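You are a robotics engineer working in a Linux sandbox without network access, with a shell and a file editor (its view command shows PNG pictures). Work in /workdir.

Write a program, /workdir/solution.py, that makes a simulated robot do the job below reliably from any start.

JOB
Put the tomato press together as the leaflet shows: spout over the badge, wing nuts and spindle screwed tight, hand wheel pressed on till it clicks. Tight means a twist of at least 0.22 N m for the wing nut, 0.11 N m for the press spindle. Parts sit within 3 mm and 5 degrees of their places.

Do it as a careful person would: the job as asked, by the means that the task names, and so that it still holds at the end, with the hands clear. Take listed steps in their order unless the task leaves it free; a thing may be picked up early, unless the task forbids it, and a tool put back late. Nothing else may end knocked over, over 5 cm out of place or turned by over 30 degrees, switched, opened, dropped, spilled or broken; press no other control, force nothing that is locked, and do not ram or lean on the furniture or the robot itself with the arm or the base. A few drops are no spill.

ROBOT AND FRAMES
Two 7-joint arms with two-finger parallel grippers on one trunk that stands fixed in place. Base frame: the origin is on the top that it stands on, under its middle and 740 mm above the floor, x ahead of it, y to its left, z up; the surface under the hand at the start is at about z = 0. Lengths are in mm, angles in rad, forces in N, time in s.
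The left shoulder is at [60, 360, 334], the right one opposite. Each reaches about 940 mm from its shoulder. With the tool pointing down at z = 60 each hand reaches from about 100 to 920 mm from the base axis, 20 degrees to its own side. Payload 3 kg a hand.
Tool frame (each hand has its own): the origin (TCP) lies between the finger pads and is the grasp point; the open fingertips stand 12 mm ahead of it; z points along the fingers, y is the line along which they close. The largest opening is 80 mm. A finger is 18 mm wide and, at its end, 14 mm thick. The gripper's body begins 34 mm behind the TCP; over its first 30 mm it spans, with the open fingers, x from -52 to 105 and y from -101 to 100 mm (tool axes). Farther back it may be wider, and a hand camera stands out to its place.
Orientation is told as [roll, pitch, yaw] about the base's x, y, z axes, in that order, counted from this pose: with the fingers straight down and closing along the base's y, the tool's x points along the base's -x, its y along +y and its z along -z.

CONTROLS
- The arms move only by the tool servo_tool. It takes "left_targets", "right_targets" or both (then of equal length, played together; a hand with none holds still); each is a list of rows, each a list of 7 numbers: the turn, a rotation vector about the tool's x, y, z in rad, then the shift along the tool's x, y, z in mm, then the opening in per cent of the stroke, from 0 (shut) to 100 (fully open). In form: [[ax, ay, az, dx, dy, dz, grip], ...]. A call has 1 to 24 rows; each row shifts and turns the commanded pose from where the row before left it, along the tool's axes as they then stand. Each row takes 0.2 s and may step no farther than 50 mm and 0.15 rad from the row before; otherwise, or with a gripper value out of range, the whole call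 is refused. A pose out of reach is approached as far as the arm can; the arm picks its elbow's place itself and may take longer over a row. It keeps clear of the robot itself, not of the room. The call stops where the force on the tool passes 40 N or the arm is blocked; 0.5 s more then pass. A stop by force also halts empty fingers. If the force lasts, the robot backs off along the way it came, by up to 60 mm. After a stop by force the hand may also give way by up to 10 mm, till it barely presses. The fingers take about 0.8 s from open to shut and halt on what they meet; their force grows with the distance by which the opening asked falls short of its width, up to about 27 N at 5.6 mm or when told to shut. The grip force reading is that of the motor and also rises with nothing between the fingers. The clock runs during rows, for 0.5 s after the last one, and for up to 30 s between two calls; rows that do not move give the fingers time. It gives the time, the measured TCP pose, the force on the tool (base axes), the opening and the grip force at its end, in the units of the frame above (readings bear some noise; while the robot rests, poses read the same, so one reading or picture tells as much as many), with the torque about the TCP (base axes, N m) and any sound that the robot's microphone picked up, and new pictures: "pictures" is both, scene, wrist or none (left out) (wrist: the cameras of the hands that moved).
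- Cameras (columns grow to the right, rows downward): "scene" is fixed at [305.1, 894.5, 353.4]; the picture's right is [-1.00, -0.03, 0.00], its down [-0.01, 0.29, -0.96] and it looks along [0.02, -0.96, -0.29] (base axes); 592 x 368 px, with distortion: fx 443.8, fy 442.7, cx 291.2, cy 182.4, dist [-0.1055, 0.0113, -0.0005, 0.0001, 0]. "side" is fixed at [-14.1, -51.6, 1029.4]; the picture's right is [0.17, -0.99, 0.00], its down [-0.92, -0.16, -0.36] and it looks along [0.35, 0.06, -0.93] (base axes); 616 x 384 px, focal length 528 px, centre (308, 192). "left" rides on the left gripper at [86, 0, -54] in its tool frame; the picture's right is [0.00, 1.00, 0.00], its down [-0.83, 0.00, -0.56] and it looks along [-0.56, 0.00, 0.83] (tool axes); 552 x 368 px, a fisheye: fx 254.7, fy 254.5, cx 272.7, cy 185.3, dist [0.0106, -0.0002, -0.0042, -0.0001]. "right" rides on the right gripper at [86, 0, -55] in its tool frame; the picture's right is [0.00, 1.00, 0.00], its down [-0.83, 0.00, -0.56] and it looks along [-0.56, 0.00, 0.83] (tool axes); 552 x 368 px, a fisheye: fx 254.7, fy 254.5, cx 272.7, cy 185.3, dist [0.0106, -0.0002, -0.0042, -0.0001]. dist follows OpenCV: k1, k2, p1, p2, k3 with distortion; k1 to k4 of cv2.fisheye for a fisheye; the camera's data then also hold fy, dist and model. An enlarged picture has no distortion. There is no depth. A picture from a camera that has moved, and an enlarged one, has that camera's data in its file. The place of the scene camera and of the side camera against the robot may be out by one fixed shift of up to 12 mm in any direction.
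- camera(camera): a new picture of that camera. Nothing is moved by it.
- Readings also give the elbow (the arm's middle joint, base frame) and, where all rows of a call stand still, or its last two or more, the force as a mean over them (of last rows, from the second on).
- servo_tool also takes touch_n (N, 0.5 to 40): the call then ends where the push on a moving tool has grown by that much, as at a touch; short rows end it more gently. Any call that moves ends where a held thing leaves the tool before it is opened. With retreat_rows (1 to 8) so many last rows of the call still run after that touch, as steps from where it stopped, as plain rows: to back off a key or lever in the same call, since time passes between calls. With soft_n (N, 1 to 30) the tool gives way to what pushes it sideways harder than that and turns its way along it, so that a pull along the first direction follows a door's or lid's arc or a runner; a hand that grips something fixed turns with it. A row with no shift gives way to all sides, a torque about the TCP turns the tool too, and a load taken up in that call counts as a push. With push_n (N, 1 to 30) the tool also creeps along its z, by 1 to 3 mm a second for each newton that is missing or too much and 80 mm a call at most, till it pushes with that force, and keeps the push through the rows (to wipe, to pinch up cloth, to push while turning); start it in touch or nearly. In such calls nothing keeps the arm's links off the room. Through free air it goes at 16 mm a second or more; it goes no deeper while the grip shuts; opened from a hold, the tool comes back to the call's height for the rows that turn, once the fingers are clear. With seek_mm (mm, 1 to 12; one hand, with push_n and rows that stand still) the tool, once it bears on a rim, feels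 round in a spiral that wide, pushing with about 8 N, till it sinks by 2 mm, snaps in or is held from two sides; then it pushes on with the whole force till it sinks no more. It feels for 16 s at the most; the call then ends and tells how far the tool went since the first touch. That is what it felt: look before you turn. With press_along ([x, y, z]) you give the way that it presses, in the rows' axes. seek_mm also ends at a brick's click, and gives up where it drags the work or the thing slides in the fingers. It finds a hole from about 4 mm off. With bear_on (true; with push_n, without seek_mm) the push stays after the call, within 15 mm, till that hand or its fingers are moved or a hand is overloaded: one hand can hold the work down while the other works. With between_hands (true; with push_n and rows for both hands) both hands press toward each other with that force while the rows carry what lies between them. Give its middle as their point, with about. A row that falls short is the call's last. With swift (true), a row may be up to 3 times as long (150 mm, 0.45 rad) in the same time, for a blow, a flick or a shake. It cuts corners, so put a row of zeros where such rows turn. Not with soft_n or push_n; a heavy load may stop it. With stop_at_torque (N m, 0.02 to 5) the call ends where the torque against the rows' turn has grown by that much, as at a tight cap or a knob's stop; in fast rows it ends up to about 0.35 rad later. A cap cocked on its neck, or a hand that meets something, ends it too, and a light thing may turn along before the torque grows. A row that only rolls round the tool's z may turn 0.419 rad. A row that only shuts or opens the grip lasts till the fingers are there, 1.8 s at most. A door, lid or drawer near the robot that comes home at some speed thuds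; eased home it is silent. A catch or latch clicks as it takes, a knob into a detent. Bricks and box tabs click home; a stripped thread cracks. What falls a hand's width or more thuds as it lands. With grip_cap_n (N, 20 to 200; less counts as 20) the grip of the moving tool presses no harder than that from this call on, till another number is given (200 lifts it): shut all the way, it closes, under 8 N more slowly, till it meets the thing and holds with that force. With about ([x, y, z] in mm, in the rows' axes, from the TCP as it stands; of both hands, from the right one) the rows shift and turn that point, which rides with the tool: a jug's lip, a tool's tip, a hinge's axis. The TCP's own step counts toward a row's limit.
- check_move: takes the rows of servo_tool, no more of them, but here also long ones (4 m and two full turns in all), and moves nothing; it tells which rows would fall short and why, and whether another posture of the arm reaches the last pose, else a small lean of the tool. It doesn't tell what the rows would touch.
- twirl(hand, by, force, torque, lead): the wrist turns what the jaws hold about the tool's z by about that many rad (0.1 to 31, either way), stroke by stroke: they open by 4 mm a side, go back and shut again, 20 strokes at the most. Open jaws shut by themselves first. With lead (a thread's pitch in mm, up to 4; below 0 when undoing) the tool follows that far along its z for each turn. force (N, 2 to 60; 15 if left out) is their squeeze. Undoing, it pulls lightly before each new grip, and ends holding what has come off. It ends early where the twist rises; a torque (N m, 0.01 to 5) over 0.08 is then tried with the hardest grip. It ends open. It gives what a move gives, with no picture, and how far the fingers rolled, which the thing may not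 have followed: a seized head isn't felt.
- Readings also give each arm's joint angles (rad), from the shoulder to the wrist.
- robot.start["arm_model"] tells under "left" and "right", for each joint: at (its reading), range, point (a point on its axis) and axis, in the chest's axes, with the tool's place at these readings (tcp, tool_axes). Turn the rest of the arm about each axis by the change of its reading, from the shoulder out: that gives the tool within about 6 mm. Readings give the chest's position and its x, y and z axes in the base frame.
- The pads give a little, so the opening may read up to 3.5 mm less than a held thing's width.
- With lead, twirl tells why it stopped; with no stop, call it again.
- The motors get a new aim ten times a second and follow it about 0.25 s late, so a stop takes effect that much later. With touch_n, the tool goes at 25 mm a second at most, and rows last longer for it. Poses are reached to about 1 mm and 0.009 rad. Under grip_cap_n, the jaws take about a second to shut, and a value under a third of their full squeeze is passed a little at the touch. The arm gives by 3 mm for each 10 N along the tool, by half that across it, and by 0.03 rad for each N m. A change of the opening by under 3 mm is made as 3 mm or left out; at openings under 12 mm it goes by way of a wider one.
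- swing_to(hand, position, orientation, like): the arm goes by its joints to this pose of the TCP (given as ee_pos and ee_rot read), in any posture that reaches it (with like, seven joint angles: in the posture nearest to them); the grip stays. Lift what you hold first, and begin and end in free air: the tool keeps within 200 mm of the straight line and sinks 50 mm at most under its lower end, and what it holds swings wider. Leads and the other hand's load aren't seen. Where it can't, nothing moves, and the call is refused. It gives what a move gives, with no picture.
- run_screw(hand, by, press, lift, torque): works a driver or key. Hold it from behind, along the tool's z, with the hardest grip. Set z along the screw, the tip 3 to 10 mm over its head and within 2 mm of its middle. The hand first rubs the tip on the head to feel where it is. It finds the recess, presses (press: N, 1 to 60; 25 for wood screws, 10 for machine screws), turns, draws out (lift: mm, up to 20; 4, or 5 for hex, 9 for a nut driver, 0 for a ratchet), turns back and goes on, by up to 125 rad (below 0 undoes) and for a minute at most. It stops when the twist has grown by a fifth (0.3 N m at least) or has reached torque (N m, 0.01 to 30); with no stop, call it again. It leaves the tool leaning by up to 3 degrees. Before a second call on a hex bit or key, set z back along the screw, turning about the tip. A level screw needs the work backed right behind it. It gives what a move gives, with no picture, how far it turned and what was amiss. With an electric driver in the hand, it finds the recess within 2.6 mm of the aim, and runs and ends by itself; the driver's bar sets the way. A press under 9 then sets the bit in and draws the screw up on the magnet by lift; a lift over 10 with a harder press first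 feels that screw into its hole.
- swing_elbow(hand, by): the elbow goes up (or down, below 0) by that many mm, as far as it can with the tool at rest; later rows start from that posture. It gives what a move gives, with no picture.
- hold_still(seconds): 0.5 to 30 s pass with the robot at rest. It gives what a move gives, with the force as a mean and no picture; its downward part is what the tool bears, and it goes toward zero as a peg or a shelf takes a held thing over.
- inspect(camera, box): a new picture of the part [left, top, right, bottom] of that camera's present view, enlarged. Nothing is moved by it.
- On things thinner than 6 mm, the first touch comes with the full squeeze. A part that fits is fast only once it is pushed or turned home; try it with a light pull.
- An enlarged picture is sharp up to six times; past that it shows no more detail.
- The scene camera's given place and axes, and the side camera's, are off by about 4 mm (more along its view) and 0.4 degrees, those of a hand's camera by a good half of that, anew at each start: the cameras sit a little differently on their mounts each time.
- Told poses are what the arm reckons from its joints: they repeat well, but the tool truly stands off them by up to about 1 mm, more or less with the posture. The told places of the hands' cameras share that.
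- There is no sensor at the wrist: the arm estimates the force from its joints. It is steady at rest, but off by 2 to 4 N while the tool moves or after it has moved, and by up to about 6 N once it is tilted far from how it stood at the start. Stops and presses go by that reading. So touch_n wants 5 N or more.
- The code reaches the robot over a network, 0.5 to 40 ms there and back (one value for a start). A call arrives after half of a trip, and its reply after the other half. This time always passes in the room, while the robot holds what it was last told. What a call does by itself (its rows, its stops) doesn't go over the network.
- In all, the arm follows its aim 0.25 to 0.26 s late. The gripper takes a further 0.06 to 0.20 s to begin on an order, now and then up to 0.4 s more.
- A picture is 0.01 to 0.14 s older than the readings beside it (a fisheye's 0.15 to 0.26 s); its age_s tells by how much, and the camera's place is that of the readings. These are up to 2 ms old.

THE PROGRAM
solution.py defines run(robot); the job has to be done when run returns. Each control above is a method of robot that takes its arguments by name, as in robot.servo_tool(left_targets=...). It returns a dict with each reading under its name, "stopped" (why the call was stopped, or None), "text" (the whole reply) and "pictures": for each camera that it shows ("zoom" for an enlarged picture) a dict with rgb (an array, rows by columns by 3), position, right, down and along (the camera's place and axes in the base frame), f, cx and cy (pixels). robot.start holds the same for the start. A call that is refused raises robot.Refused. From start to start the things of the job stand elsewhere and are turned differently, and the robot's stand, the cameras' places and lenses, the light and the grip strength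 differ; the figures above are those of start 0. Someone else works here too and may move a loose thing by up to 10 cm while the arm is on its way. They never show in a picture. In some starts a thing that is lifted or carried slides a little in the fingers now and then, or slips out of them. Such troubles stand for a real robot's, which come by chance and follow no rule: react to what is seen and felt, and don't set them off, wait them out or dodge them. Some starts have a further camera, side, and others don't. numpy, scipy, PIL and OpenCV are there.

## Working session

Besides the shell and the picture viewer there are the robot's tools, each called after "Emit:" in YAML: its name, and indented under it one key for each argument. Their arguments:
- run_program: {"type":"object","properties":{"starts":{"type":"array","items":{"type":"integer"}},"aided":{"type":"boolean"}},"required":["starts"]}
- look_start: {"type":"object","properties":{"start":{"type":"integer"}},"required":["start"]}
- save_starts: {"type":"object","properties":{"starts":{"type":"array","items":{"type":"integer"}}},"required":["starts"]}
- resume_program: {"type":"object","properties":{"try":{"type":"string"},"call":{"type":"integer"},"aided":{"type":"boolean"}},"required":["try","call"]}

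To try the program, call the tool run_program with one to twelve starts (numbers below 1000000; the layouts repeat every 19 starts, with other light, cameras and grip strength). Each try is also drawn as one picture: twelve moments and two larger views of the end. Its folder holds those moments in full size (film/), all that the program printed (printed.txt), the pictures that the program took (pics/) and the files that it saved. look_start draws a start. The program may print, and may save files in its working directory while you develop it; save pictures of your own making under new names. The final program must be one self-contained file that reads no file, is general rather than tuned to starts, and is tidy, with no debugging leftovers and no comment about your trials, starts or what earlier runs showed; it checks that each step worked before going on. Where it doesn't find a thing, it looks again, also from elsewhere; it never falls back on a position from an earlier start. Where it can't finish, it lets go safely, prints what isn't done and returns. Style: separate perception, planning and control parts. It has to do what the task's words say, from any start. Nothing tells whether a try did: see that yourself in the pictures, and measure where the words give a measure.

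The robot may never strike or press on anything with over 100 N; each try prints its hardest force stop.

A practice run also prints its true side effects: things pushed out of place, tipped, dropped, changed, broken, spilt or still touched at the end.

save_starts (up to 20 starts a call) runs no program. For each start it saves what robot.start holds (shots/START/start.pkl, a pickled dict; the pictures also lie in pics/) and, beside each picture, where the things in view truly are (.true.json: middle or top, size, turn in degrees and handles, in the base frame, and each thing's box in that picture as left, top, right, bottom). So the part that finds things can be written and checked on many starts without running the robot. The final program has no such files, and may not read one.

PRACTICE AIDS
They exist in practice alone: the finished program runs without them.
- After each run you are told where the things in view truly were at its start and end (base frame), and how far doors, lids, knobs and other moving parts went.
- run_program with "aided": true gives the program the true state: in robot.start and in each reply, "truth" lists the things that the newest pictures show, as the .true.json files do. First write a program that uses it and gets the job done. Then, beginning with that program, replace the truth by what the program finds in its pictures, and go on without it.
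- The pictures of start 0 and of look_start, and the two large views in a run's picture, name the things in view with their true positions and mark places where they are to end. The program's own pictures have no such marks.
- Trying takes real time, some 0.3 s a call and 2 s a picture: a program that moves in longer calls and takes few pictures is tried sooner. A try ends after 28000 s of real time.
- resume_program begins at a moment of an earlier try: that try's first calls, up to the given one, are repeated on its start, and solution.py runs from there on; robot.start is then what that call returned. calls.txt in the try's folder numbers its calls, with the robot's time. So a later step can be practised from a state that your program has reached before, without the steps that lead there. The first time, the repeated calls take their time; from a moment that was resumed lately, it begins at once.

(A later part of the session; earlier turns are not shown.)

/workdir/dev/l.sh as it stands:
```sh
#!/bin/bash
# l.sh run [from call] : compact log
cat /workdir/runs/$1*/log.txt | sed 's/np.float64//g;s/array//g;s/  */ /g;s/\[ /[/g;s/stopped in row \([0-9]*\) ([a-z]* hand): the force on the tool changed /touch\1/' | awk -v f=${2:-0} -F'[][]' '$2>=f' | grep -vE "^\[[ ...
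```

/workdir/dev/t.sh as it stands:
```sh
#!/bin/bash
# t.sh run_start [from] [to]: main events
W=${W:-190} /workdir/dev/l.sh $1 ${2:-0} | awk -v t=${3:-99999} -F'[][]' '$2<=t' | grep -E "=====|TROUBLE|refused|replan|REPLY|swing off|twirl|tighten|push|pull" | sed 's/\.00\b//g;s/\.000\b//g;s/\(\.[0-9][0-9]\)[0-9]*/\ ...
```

Emit:
run_program:
  starts: [57,46,48,55]
  aided: true

```text
start 57: the program ran to its end; ended at 1680 s after 1202 calls; force stops 0; side effects: none; picture: runs/038_start57/film.png
truly, at the start (base frame, mm): press base middle [312.0, -15.0, 78.0], turned -170.0 degrees; juice basin middle [400.0, 363.0, 21.0], turned -90.0 degrees; draining disc middle [256.0, 368.0, 19.0], turned -90.0 degrees; pierced drum middle [395.0, 153.0, 41.0], turned -177.0 degrees; pressing plate middle [269.0, 213.0, 40.0], turned -90.0 degrees; thrust button middle [262.0, -241.0, 15.0], turned -120.0 degrees; press crossbar middle [430.0, -250.0, 20.0], turned -90.0 degrees; column sleeve middle [360.0, -150.0, 63.0], turned -90.0 degrees; washer middle [270.0, -145.0, 18.0], turned -90.0 degrees; column sleeve middle [360.0, -205.0, 63.0], turned -90.0 degrees; washer middle [270.0, -195.0, 18.0], turned -90.0 degrees; wing nut middle [210.0, -335.0, 8.0], turned -170.0 degrees; wing nut middle [228.0, -295.0, 16.0], turned -136.0 degrees; press spindle middle [319.0, -171.0, 20.0], turned -158.0 degrees; hand wheel middle [365.0, -374.0, 22.0], turned 76.0 degrees; press leaflet middle [625.0, 92.0, 133.0], turned -91.0 degrees
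truly, at the end (base frame, mm): press base middle [312.0, -15.0, 78.0], turned -170.0 degrees; juice basin middle [312.0, -4.0, 31.0], turned -169.0 degrees; draining disc middle [315.0, -16.0, 33.0], turned -37.0 degrees; pierced drum middle [314.0, -17.0, 55.0], turned -173.0 degrees; pressing plate middle [313.0, -17.0, 76.0], turned -111.0 degrees; thrust button middle [313.0, -17.0, 107.0], turned -180.0 degrees; press crossbar middle [311.0, -16.0, 140.0], turned -170.0 degrees; column sleeve middle [231.0, -31.0, 73.0], turned 69.0 degrees; washer middle [392.0, -1.0, 146.0], turned -146.0 degrees; column sleeve middle [393.0, -1.0, 73.0], turned -143.0 degrees; washer middle [231.0, -31.0, 146.0], turned -142.0 degrees; wing nut middle [210.0, -335.0, 8.0], turned -170.0 degrees; wing nut middle [439.0, -159.0, 16.0], turned 91.0 degrees; press spindle middle [331.0, -186.0, 20.0], turned -71.0 degrees; hand wheel middle [371.0, -374.0, 22.0], turned 76.0 degrees
At the disc: the disc slipped out of the fingers. Looking again.
At the drum: the drum slipped out of the fingers. Looking again.
At the washer: the fingers met something on their way to the washer. Looking again.
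At the nut: the right hand did not get where it was sent (out of reach). Looking again.
At the nut: the right hand did not get where it was sent (out of reach). Looking again.
At the nut: the right hand did not get where it was sent (out of reach). Looking again.
At the nut: the right hand did not get where it was sent (out of reach). Looking again.
At the nut: the right hand did not get where it was sent (out of reach). Looking again.
At the nut: the right hand did not get where it was sent (out of reach). Looking again.
At the nut: the right hand did not get where it was sent (out of reach). Looking again.
At the nut: the right hand did not get where it was sent (out of reach). Looking again.
Stopped, as the right hand did not get where it was sent (out of reach). Not done: nut, nut, spindle, wheel.

start 46: the program ran to its end; ended at 2340 s after 1447 calls; force stops 0; side effects: none; picture: runs/038_start46/film.png
truly, at the start (base frame, mm): press base middle [285.0, 65.0, 78.0], turned -90.0 degrees; juice basin middle [401.0, 410.0, 21.0], turned -90.0 degrees; draining disc middle [257.0, 415.0, 19.0], turned -90.0 degrees; pierced drum middle [406.0, 245.0, 41.0], turned -68.0 degrees; pressing plate middle [270.0, 260.0, 40.0], turned -90.0 degrees; thrust button middle [336.0, -269.0, 15.0], turned 28.0 degrees; press crossbar middle [430.0, -200.0, 20.0], turned -90.0 degrees; column sleeve middle [360.0, -100.0, 63.0], turned -90.0 degrees; washer middle [270.0, -95.0, 18.0], turned -90.0 degrees; column sleeve middle [360.0, -155.0, 63.0], turned -90.0 degrees; washer middle [270.0, -145.0, 18.0], turned -90.0 degrees; wing nut middle [270.0, -200.0, 18.0], turned 0.0 degrees; wing nut middle [208.0, -200.0, 8.0], turned -8.0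 degrees; press spindle middle [311.0, -114.0, 20.0], turned 152.0 degrees; hand wheel middle [359.0, -345.0, 17.0], turned -108.0 degrees; press leaflet middle [621.0, 104.0, 133.0], turned -90.0 degrees
truly, at the end (base frame, mm): press base middle [285.0, 65.0, 78.0], turned -90.0 degrees; juice basin middle [274.0, 65.0, 31.0], turned -89.0 degrees; draining disc middle [287.0, 65.0, 33.0], turned -110.0 degrees; pierced drum middle [287.0, 65.0, 55.0], turned -74.0 degrees; pressing plate middle [286.0, 65.0, 76.0], turned 89.0 degrees; thrust button middle [286.0, 65.0, 107.0], turned 30.0 degrees; press crossbar middle [286.0, 64.0, 140.0], turned -90.0 degrees; column sleeve middle [286.0, -17.0, 73.0], turned -23.0 degrees; washer middle [286.0, -16.0, 145.0], turned -50.0 degrees; column sleeve middle [285.0, 147.0, 73.0], turned 53.0 degrees; washer middle [287.0, 146.0, 146.0], turned 41.0 degrees; wing nut middle [286.0, -17.0, 157.0], turned -157.0 degrees; wing nut middle [304.0, -203.0, 16.0], turned 90.0 degrees; press spindle middle [311.0, -114.0, 20.0], turned 152.0 degrees; hand wheel middle [359.0, -345.0, 17.0], turned -109.0 degrees
Stopped, as the nut does not come to sit as it should. Not done: nut, spindle, wheel.

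start 48: the program ran to its end; ended at 2536 s after 1555 calls; force stops 0; side effects: none; picture: runs/038_start48/film.png
truly, at the start (base frame, mm): press base middle [322.0, 112.0, 78.0], turned -100.0 degrees; juice basin middle [401.0, 460.0, 21.0], turned -90.0 degrees; draining disc middle [257.0, 465.0, 19.0], turned -90.0 degrees; pierced drum middle [410.0, 332.0, 41.0], turned 84.0 degrees; pressing plate middle [259.0, 344.0, 40.0], turned 85.0 degrees; thrust button middle [207.0, -205.0, 12.0], turned -114.0 degrees; press crossbar middle [430.0, -150.0, 20.0], turned -90.0 degrees; column sleeve middle [360.0, -50.0, 63.0], turned -90.0 degrees; washer middle [270.0, -45.0, 18.0], turned -90.0 degrees; column sleeve middle [360.0, -105.0, 63.0], turned -90.0 degrees; washer middle [270.0, -95.0, 18.0], turned -90.0 degrees; wing nut middle [295.0, -144.0, 16.0], turned 144.0 degrees; wing nut middle [282.0, -270.0, 16.0], turned -44.0 degrees; press spindle middle [233.0, -136.0, 20.0], turned 111.0 degrees; hand wheel middle [360.0, -255.0, 22.0], turned -33.0 degrees; press leaflet middle [628.0, 131.0, 133.0], turned -89.0 degrees
truly, at the end (base frame, mm): press base middle [322.0, 112.0, 78.0], turned -100.0 degrees; juice basin middle [314.0, 114.0, 31.0], turned -100.0 degrees; draining disc middle [326.0, 113.0, 33.0], turned -75.0 degrees; pierced drum middle [325.0, 112.0, 55.0], turned 66.0 degrees; pressing plate middle [323.0, 112.0, 76.0], turned 87.0 degrees; thrust button middle [323.0, 113.0, 107.0], turned 6.0 degrees; press crossbar middle [324.0, 112.0, 140.0], turned -100.0 degrees; column sleeve middle [308.0, 31.0, 73.0], turned 67.0 degrees; washer middle [309.0, 31.0, 145.0], turned -134.0 degrees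; column sleeve middle [338.0, 193.0, 73.0], turned -107.0 degrees; washer middle [338.0, 193.0, 146.0], turned -137.0 degrees; wing nut middle [309.0, -149.0, 15.0], turned 90.0 degrees; wing nut middle [308.0, 31.0, 157.0], turned 48.0 degrees; press spindle middle [247.0, -129.0, 20.0], turned 29.0 degrees; hand wheel middle [360.0, -255.0, 22.0], turned -33.0 degrees
At the button: no way was found to take the button to its place. Looking again.
Stopped, as the nut does not come to sit as it should. Not done: nut, spindle, wheel.

start 55: the program ran to its end; ended at 707 s after 498 calls; force stops 0; side effects: press nut1 is still touched; picture: runs/038_start55/film.png
truly, at the start (base frame, mm): press base middle [327.0, 112.0, 78.0], turned 88.0 degrees; juice basin middle [453.0, 459.0, 21.0], turned 81.0 degrees; draining disc middle [257.0, 465.0, 19.0], turned -90.0 degrees; pierced drum middle [415.0, 305.0, 41.0], turned -90.0 degrees; pressing plate middle [270.0, 310.0, 40.0], turned -90.0 degrees; thrust button middle [251.0, -245.0, 15.0], turned -97.0 degrees; press crossbar middle [423.0, -160.0, 20.0], turned -97.0 degrees; column sleeve middle [366.0, -53.0, 63.0], turned -97.0 degrees; washer middle [277.0, -37.0, 18.0], turned -97.0 degrees; column sleeve middle [359.0, -107.0, 63.0], turned -97.0 degrees; washer middle [271.0, -86.0, 18.0], turned -97.0 degrees; wing nut middle [293.0, -163.0, 16.0], turned 172.0 degrees; wing nut middle [352.0, -15.0, 9.0], turned -3.0 degrees; press spindle middle [369.0, -147.0, 20.0], turned 136.0 degrees; hand wheel middle [308.0, -246.0, 22.0], turned 168.0 degrees; press leaflet middle [607.0, 126.0, 133.0], turned -88.0 degrees
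truly, at the end (base frame, mm): press base middle [327.0, 112.0, 78.0], turned 88.0 degrees; juice basin middle [338.0, 112.0, 31.0], turned 88.0 degrees; draining disc middle [327.0, 113.0, 33.0], turned -119.0 degrees; pierced drum middle [327.0, 113.0, 55.0], turned -80.0 degrees; pressing plate middle [327.0, 113.0, 76.0], turned -80.0 degrees; thrust button middle [327.0, 113.0, 107.0], turned 115.0 degrees; press crossbar middle [423.0, -161.0, 20.0], turned -97.0 degrees; column sleeve middle [329.0, 195.0, 73.0], turned 100.0 degrees; washer middle [486.0, -240.0, 2.0], turned 50.0 degrees; column sleeve middle [323.0, 30.0, 73.0], turned 97.0 degrees; washer middle [271.0, -86.0, 18.0], turned -97.0 degrees; wing nut middle [295.0, -163.0, 16.0], turned 172.0 degrees; wing nut middle [354.0, -17.0, 154.0], turned 1.0 degrees; press spindle middle [375.0, -141.0, 20.0], turned 49.0 degrees; hand wheel middle [309.0, -246.0, 22.0], turned 168.0 degrees; white peg board middle [334.0, -149.0, 21.0], turned -97.0 degrees
At the crossbar: the right arm finds no way to where it is needed. Looking again.
At the crossbar: the right arm finds no way to where it is needed. Looking again.
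At the crossbar: the right arm finds no way to where it is needed. Looking again.
At the crossbar: the right arm finds no way to where it is needed. Looking again.
At the crossbar: the right arm finds no way to where it is needed. Looking again.
At the crossbar: the right arm finds no way to where it is needed. Looking again.
At the crossbar: the right arm finds no way to where it is needed. Looking again.
At the crossbar: the right arm finds no way to where it is needed. Looking again.
Stopped, as the right arm finds no way to where it is needed. Not done: crossbar, washer, washer, nut, nut, spindle, wheel.
The hands could not be taken away, as the right arm finds no way to where it is needed.
```

```bash
cd /workdir; for s in 46 48; do echo == $s; W=200 dev/t.sh 038_start$s 600 | cut -c1-200; done
```

```text
== 46
[610] twirl [286.60 -16.70 173.40] 61.90 {'stopped': None, 'fingers rolled': 9.42, 'strokes': 4}
[612] twirl [285.70 -16.60 170.80] 61.90 {'stopped': None, 'fingers rolled': 9.42, 'strokes': 4}
[614] twirl [285.80 -16.60 169.20] 61.90 {'stopped': None, 'fingers rolled': 9.42, 'strokes': 4}
[616] twirl [286.40 -16.50 167] 61.90 {'stopped': None, 'fingers rolled': 9.42, 'strokes': 4}
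[618] twirl [286.50 -16.60 166.60] 61.90 {'stopped': 'the twist at the wrist rose to the torque asked for', 'fingers rolled': 0.01, 'strokes': 2}
[627] ===== fasten nut 0 right 1.79 [-0.75 0.72 1.64 2.61 -1 0.89 -2.61]
[671] tighten [0.02 0.03 0.01 0.06 0.03 0.01 0.01 0 0.03 -0.03 -0.12 -0.16 -0.18 0.01 -0.10 -0.08 0.13 0.15 0.10 0.21 0.29 0.36 -0.08 -0.17 -0.22 -0.13 0.65 0.77] 16.30
[683] ===== nut left [208.90 -200.27 8.33] 88.03 10.73 2.90 [294.60 -199.50 15.97] 1.57 32.73 32.73 0
[720] ===== nut right [305 -199.50 15.97] 60 41.19 7.12 [305.18 -199.55 9.72] 0.22 53.19 53.19 0
[735] replan [0.93 -4.64 -0.22] 0.27
[735] ===== nut left [305.85 -201.82 16] 90.58 10.57 2.92 [294.60 -199.50 15.97] 1.57 22.57 22.57 0
[769] ===== nut right [305 -199.50 15.97] 60 41.19 7.12 [305.18 -199.55 9.72] 0.22 53.19 53.19 0
[785] replan [0.45 -4.18 -0.23] 0.28
[785] ===== nut left [305.38 -201.28 16] 90.61 10.57 2.91 [294.60 -199.50 15.97] 1.57 22.57 22.57 0
[819] ===== nut right [305 -199.50 15.97] 60 41.19 7.12 [305.18 -199.55 9.72] 0.22 53.19 53.19 0
[835] replan [1.29 -3.86 -0.22] 0.27
[835] ===== nut left [306.23 -201.01 16] 90.43 10.55 2.90 [294.60 -199.50 15.97] 1.57 22.55 22.55 0
[872] ===== nut right [305 -199.50 15.97] 60 41.19 7.12 [305.18 -199.55 9.72] 0.22 53.19 53.19 0
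[888] replan [1.04 -4.65 -0.22] 0.27
[888] ===== nut left [305.98 -201.80 16] 90.46 10.55 2.90 [294.60 -199.50 15.97] 1.57 22.55 22.55 0
[922] ===== nut right [305 -199.50 15.97] 60 41.19 7.12 [305.18 -199.55 9.72] 0.22 53.19 53.19 0
[938] replan [0.19 -3.61 -0.22] 0.28
[938] ===== nut left [305.15 -200.73 16] 90.42 10.55 2.90 [294.60 -199.50 15.97] 1.57 22.55 22.55 0
[971] ===== nut right [305 -199.50 15.97] 60 41.19 7.12 [305.18 -199.55 9.72] 0.22 53.19 53.19 0
[986] replan [1.26 -4.45 -0.22] 0.27
[986] ===== nut left [306.22 -201.58 16] 90.43 10.55 2.90 [294.60 -199.50 15.97] 1.57 22.55 22.55 0
[1022] ===== nut right [305 -199.50 15.97] 60 41.19 7.12 [305.18 -199.55 9.72] 0.22 53.19 53.19 0
[1038] replan [0.32 -3.83 -0.22] 0.28
[1038] ===== nut left [305.25 -200.95 16] 90.55 10.56 2.91 [294.60 -199.50 15.97] 1.57 22.56 22.56 0
[1077] ===== nut right [305 -199.50 15.97] 60 41.19 7.12 [305.18 -199.55 9.72] 0.22 53.19 53.19 0
[1093] replan [-0.04 -3.88 -0.23] 0.28
[1093] ===== nut left [304.88 -200.97 16] 90.79 10.59 2.92 [294.60 -199.50 15.97] 1.57 22.59 22.59 0
[1116] ===== nut left held 90.19 11.30 0.74 [294.60 -199.50 15.97] 1.57 11.30 23.30 0
[1127] ===== nut right [305 -199.50 15.97] 60 41.19 7.12 [305.18 -199.55 9.72] 0.22 53.19 53.19 0
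[1143] replan [0.20 -4.34 -0.22] 0.27
[1143] ===== nut left [305.15 -201.49 16] 90.38 10.54 2.90 [294.60 -199.50 15.97] 1.57 22.54 22.54 0
[1179] ===== nut right [305 -199.50 15.97] 60 41.19 7.12 [305.18 -199.55 9.72] 0.22 53.19 53.19 0
[1194] replan [0.83 -4.02 -0.22] 0.27
[1194] ===== nut left [305.77 -201.16 16] 90.50 10.56 2.91 [294.60 -199.50 15.97] 1.57 22.56 22.56 0
[1229] ===== nut right [305 -199.50 15.97] 60 41.19 7.12 [305.18 -199.55 9.72] 0.22 53.19 53.19 0
[1244] replan [0.59 -3.35 -0.22] 0.28
[1244] ===== nut left [305.54 -200.47 16] 90.47 10.55 2.90 [294.60 -199.50 15.97] 1.57 22.55 22.55 0
[1279] ===== nut right [305 -199.50 15.97] 60 41.19 7.12 [305.18 -199.55 9.72] 0.22 53.19 53.19 0
[1295] replan [0.98 -4.06 -0.22] 0.27
[1295] ===== nut left [305.92 -201.19 16] 90.53 10.56 2.91 [294.60 -199.50 15.97] 1.57 22.56 22.56 0
[1334] ===== nut right [305 -199.50 15.97] 60 41.19 7.12 [305.18 -199.55 9.72] 0.22 53.19 53.19 0
[1349] replan [1.44 -4.69 -0.23] 0.28
[1349] ===== nut left [306.36 -201.82 16] 90.72 10.58 2.93 [294.60 -199.50 15.97] 1.57 22.58 22.58 0
[1387] ===== nut right [305 -199.50 15.97] 60 41.19 7.12 [305.18 -199.55 9.72] 0.22 53.19 53.19 0
[1403] replan [0.70 -3.42 -0.22] 0.28
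[1403] ===== nut left [305.64 -200.55 16] 90.49 10.55 2.90 [294.60 -199.50 15.97] 1.57 22.55 22.55 0
== 48
[622] ===== washer right [270.62 -93.77 17.50] 0.25 22 1.94 [336.32 192.86 144.30] 0 34 34 0
[670] ===== nut right [295.88 -142.38 16.03] 59.69 41.23 7.53 [304.28 -148.73 11.36] 0.44 53.23 53.23 0
[679] replan [4.63 -3.50 -0.31] 0.29
[679] ===== nut left [282.44 -268.86 16.02] 74.72 41.22 9.78 [305.72 -238.73 11.36] 0.44 53.22 53.22 0
[686] swing off left [0.45 1.34 1.25 1.51 -1.43 1.51 -3.59] [0.02 -0.05 -0.06 0 0.06 -0.05 -0.01] [-0.33 -0.52 0.05]
[692] replan [3.30 -5.40 -0.37] 0.35
[692] ===== nut right [284.14 -272.42 15.96] 76.26 40.99 9.82 [394.47 -103 11.36] 0.44 52.99 52.99 0
[734] ===== nut right [395 -103.53 18.40] 0.25 41.50 0.39 [308.78 31.72 155.28] 0 53.50 53.50 0
[769] twirl [308.40 31.10 169.90] 61.60 {'stopped': None, 'fingers rolled': 9.42, 'strokes': 4}
[771] twirl [307.80 30.70 169.80] 61.90 {'stopped': None, 'fingers rolled': 9.42, 'strokes': 4}
[780] ===== fasten nut 3.30 right 0.57 [0.11 0.05 0.89 2.51 -0.07 0.60 -2.33]
[794] twirl [308.30 31.10 165.90] 61.60 {'stopped': None, 'fingers rolled': 9.42, 'strokes': 4}
[796] twirl [309 31.30 164.30] 61.60 {'stopped': None, 'fingers rolled': 9.42, 'strokes': 4}
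[799] twirl [309.60 31.10 163.80] 61.60 {'stopped': 'the twist at the wrist rose to the torque asked for', 'fingers rolled': 0.03, 'strokes': 2}
[808] ===== fasten nut 0 left 3.07 [-0.80 0.73 1.63 2.60 -1.01 0.90 0.12]
[854] tighten [0.08 0.03 -0.12 -0.07 -0.06 0.01 -0.01 0.13 0.08 -0.14 -0.05 0.22 -0.06 0.09 0.23 0.14 0.22 0.26 0.20 0.38 0.38 0.37 0.61 0.64 0.60 -0.14 -0.05 0.65 0.92] 16
[866] ===== nut right [298.66 -144.63 16] 60.17 40.66 12.16 [394.25 -148.53 11.36] 0.44 47.66 47.66 0
[886] ===== nut right [299.02 -145.28 16] 60.01 40.67 12.11 [394.25 -148.53 11.36] 0.44 47.67 47.67 0
[896] replan [1.17 -19.15 0.05] 0.45
[896] ===== nut left [298.88 -162.91 16.05] 89.71 10.53 2.57 [294.60 -148.53 15.97] 1.57 32.53 32.53 0
[933] ===== nut right [305 -148.53 15.97] 60 41.20 8.57 [305.16 -148.63 9.72] 0.22 53.20 53.20 0
[948] replan [1.57 -5.21 -0.27] 0.28
[948] ===== nut left [306.55 -150.92 16] 90.28 10.53 2.52 [294.60 -148.53 15.97] 1.57 22.53 22.53 0
[982] ===== nut right [305 -148.53 15.97] 60 41.20 8.57 [305.16 -148.63 9.72] 0.22 53.20 53.20 0
[997] replan [0.03 -5.45 -0.29] 0.28
[997] ===== nut left [305.01 -151.06 16] 90.47 10.55 2.52 [294.60 -148.53 15.97] 1.57 22.55 22.55 0
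[1037] ===== nut right [305 -148.53 15.97] 60 41.20 8.57 [305.16 -148.63 9.72] 0.22 53.20 53.20 0
[1052] replan [1.07 -4.22 -0.29] 0.28
[1052] ===== nut left [306.04 -149.89 16] 90.43 10.54 2.52 [294.60 -148.53 15.97] 1.57 22.54 22.54 0
[1085] ===== nut right [305 -148.53 15.97] 60 41.20 8.57 [305.16 -148.63 9.72] 0.22 53.20 53.20 0
[1099] replan [0.83 -4.92 -0.28] 0.28
[1099] ===== nut left [305.80 -150.60 16] 90.42 10.55 2.52 [294.60 -148.53 15.97] 1.57 22.55 22.55 0
[1133] ===== nut right [305 -148.53 15.97] 60 41.20 8.57 [305.16 -148.63 9.72] 0.22 53.20 53.20 0
[1147] replan [1.19 -5.27 -0.28] 0.28
[1147] ===== nut left [306.13 -151.01 16] 90.38 10.54 2.52 [294.60 -148.53 15.97] 1.57 22.54 22.54 0
[1184] ===== nut right [305 -148.53 15.97] 60 41.20 8.57 [305.16 -148.63 9.72] 0.22 53.20 53.20 0
[1199] replan [2.07 -4.35 -0.26] 0.28
[1199] ===== nut left [307.07 -150.11 16] 90.10 10.51 2.51 [294.60 -148.53 15.97] 1.57 22.51 22.51 0
[1236] ===== nut right [305 -148.53 15.97] 60 41.20 8.57 [305.16 -148.63 9.72] 0.22 53.20 53.20 0
[1251] replan [1.43 -5.02 -0.26] 0.28
[1251] ===== nut left [306.39 -150.85 16] 90.18 10.52 2.52 [294.60 -148.53 15.97] 1.57 22.52 22.52 0
[1274] ===== nut left held 89.64 11.30 0.55 [294.60 -148.53 15.97] 1.57 11.30 23.30 0
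[1287] ===== nut right [305 -148.53 15.97] 60 41.20 8.57 [305.16 -148.63 9.72] 0.22 53.20 53.20 0
[1302] replan [1.33 -5.28 -0.27] 0.28
[1302] ===== nut left [306.31 -151 16] 90.31 10.53 2.52 [294.60 -148.53 15.97] 1.57 22.53 22.53 0
[1334] ===== nut right [305 -148.53 15.97] 60 41.20 8.57 [305.16 -148.63 9.72] 0.22 53.20 53.20 0
[1349] replan [1.17 -5.01 -0.27] 0.28
[1349] ===== nut left [306.15 -150.72 16] 90.32 10.53 2.51 [294.60 -148.53 15.97] 1.57 22.53 22.53 0
[1383] ===== nut right [305 -148.53 15.97] 60 41.20 8.57 [305.16 -148.63 9.72] 0.22 53.20 53.20 0
[1398] replan [1.41 -4.70 -0.29] 0.28
[1398] ===== nut left [306.34 -150.44 16] 90.50 10.56 2.53 [294.60 -148.53 15.97] 1.57 22.56 22.56 0
[1437] ===== nut right [305 -148.53 15.97] 60 41.20 8.57 [305.16 -148.63 9.72] 0.22 53.20 53.20 0
[1452] replan [1.27 4.66 -0.42] 0.27
[1452] ===== nut left [306.04 -146.41 15.87] 91.04 10.62 2.68 [294.60 -148.53 15.97] 1.57 22.62 22.62 0
[1491] ===== nut right [305 -148.53 15.97] 60 41.20 8.57 [305.16 -148.63 9.72] 0.22 53.20 53.20 0
[1506] replan [1.01 -5.07 -0.29] 0.28
[1506] ===== nut left [305.95 -150.82 16] 90.44 10.55 2.52 [294.60 -148.53 15.97] 1.57 22.55 22.55 0
[1527] ===== nut left held 89.69 11.30 0.54 [294.60 -148.53 15.97] 1.57 11.30 23.30 0
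[1538] ===== nut right [305 -148.53 15.97] 60 41.20 8.57 [305.16 -148.63 9.72] 0.22 53.20 53.20 0
[1553] replan [9.76 0.25 -4.17] 0.56
```

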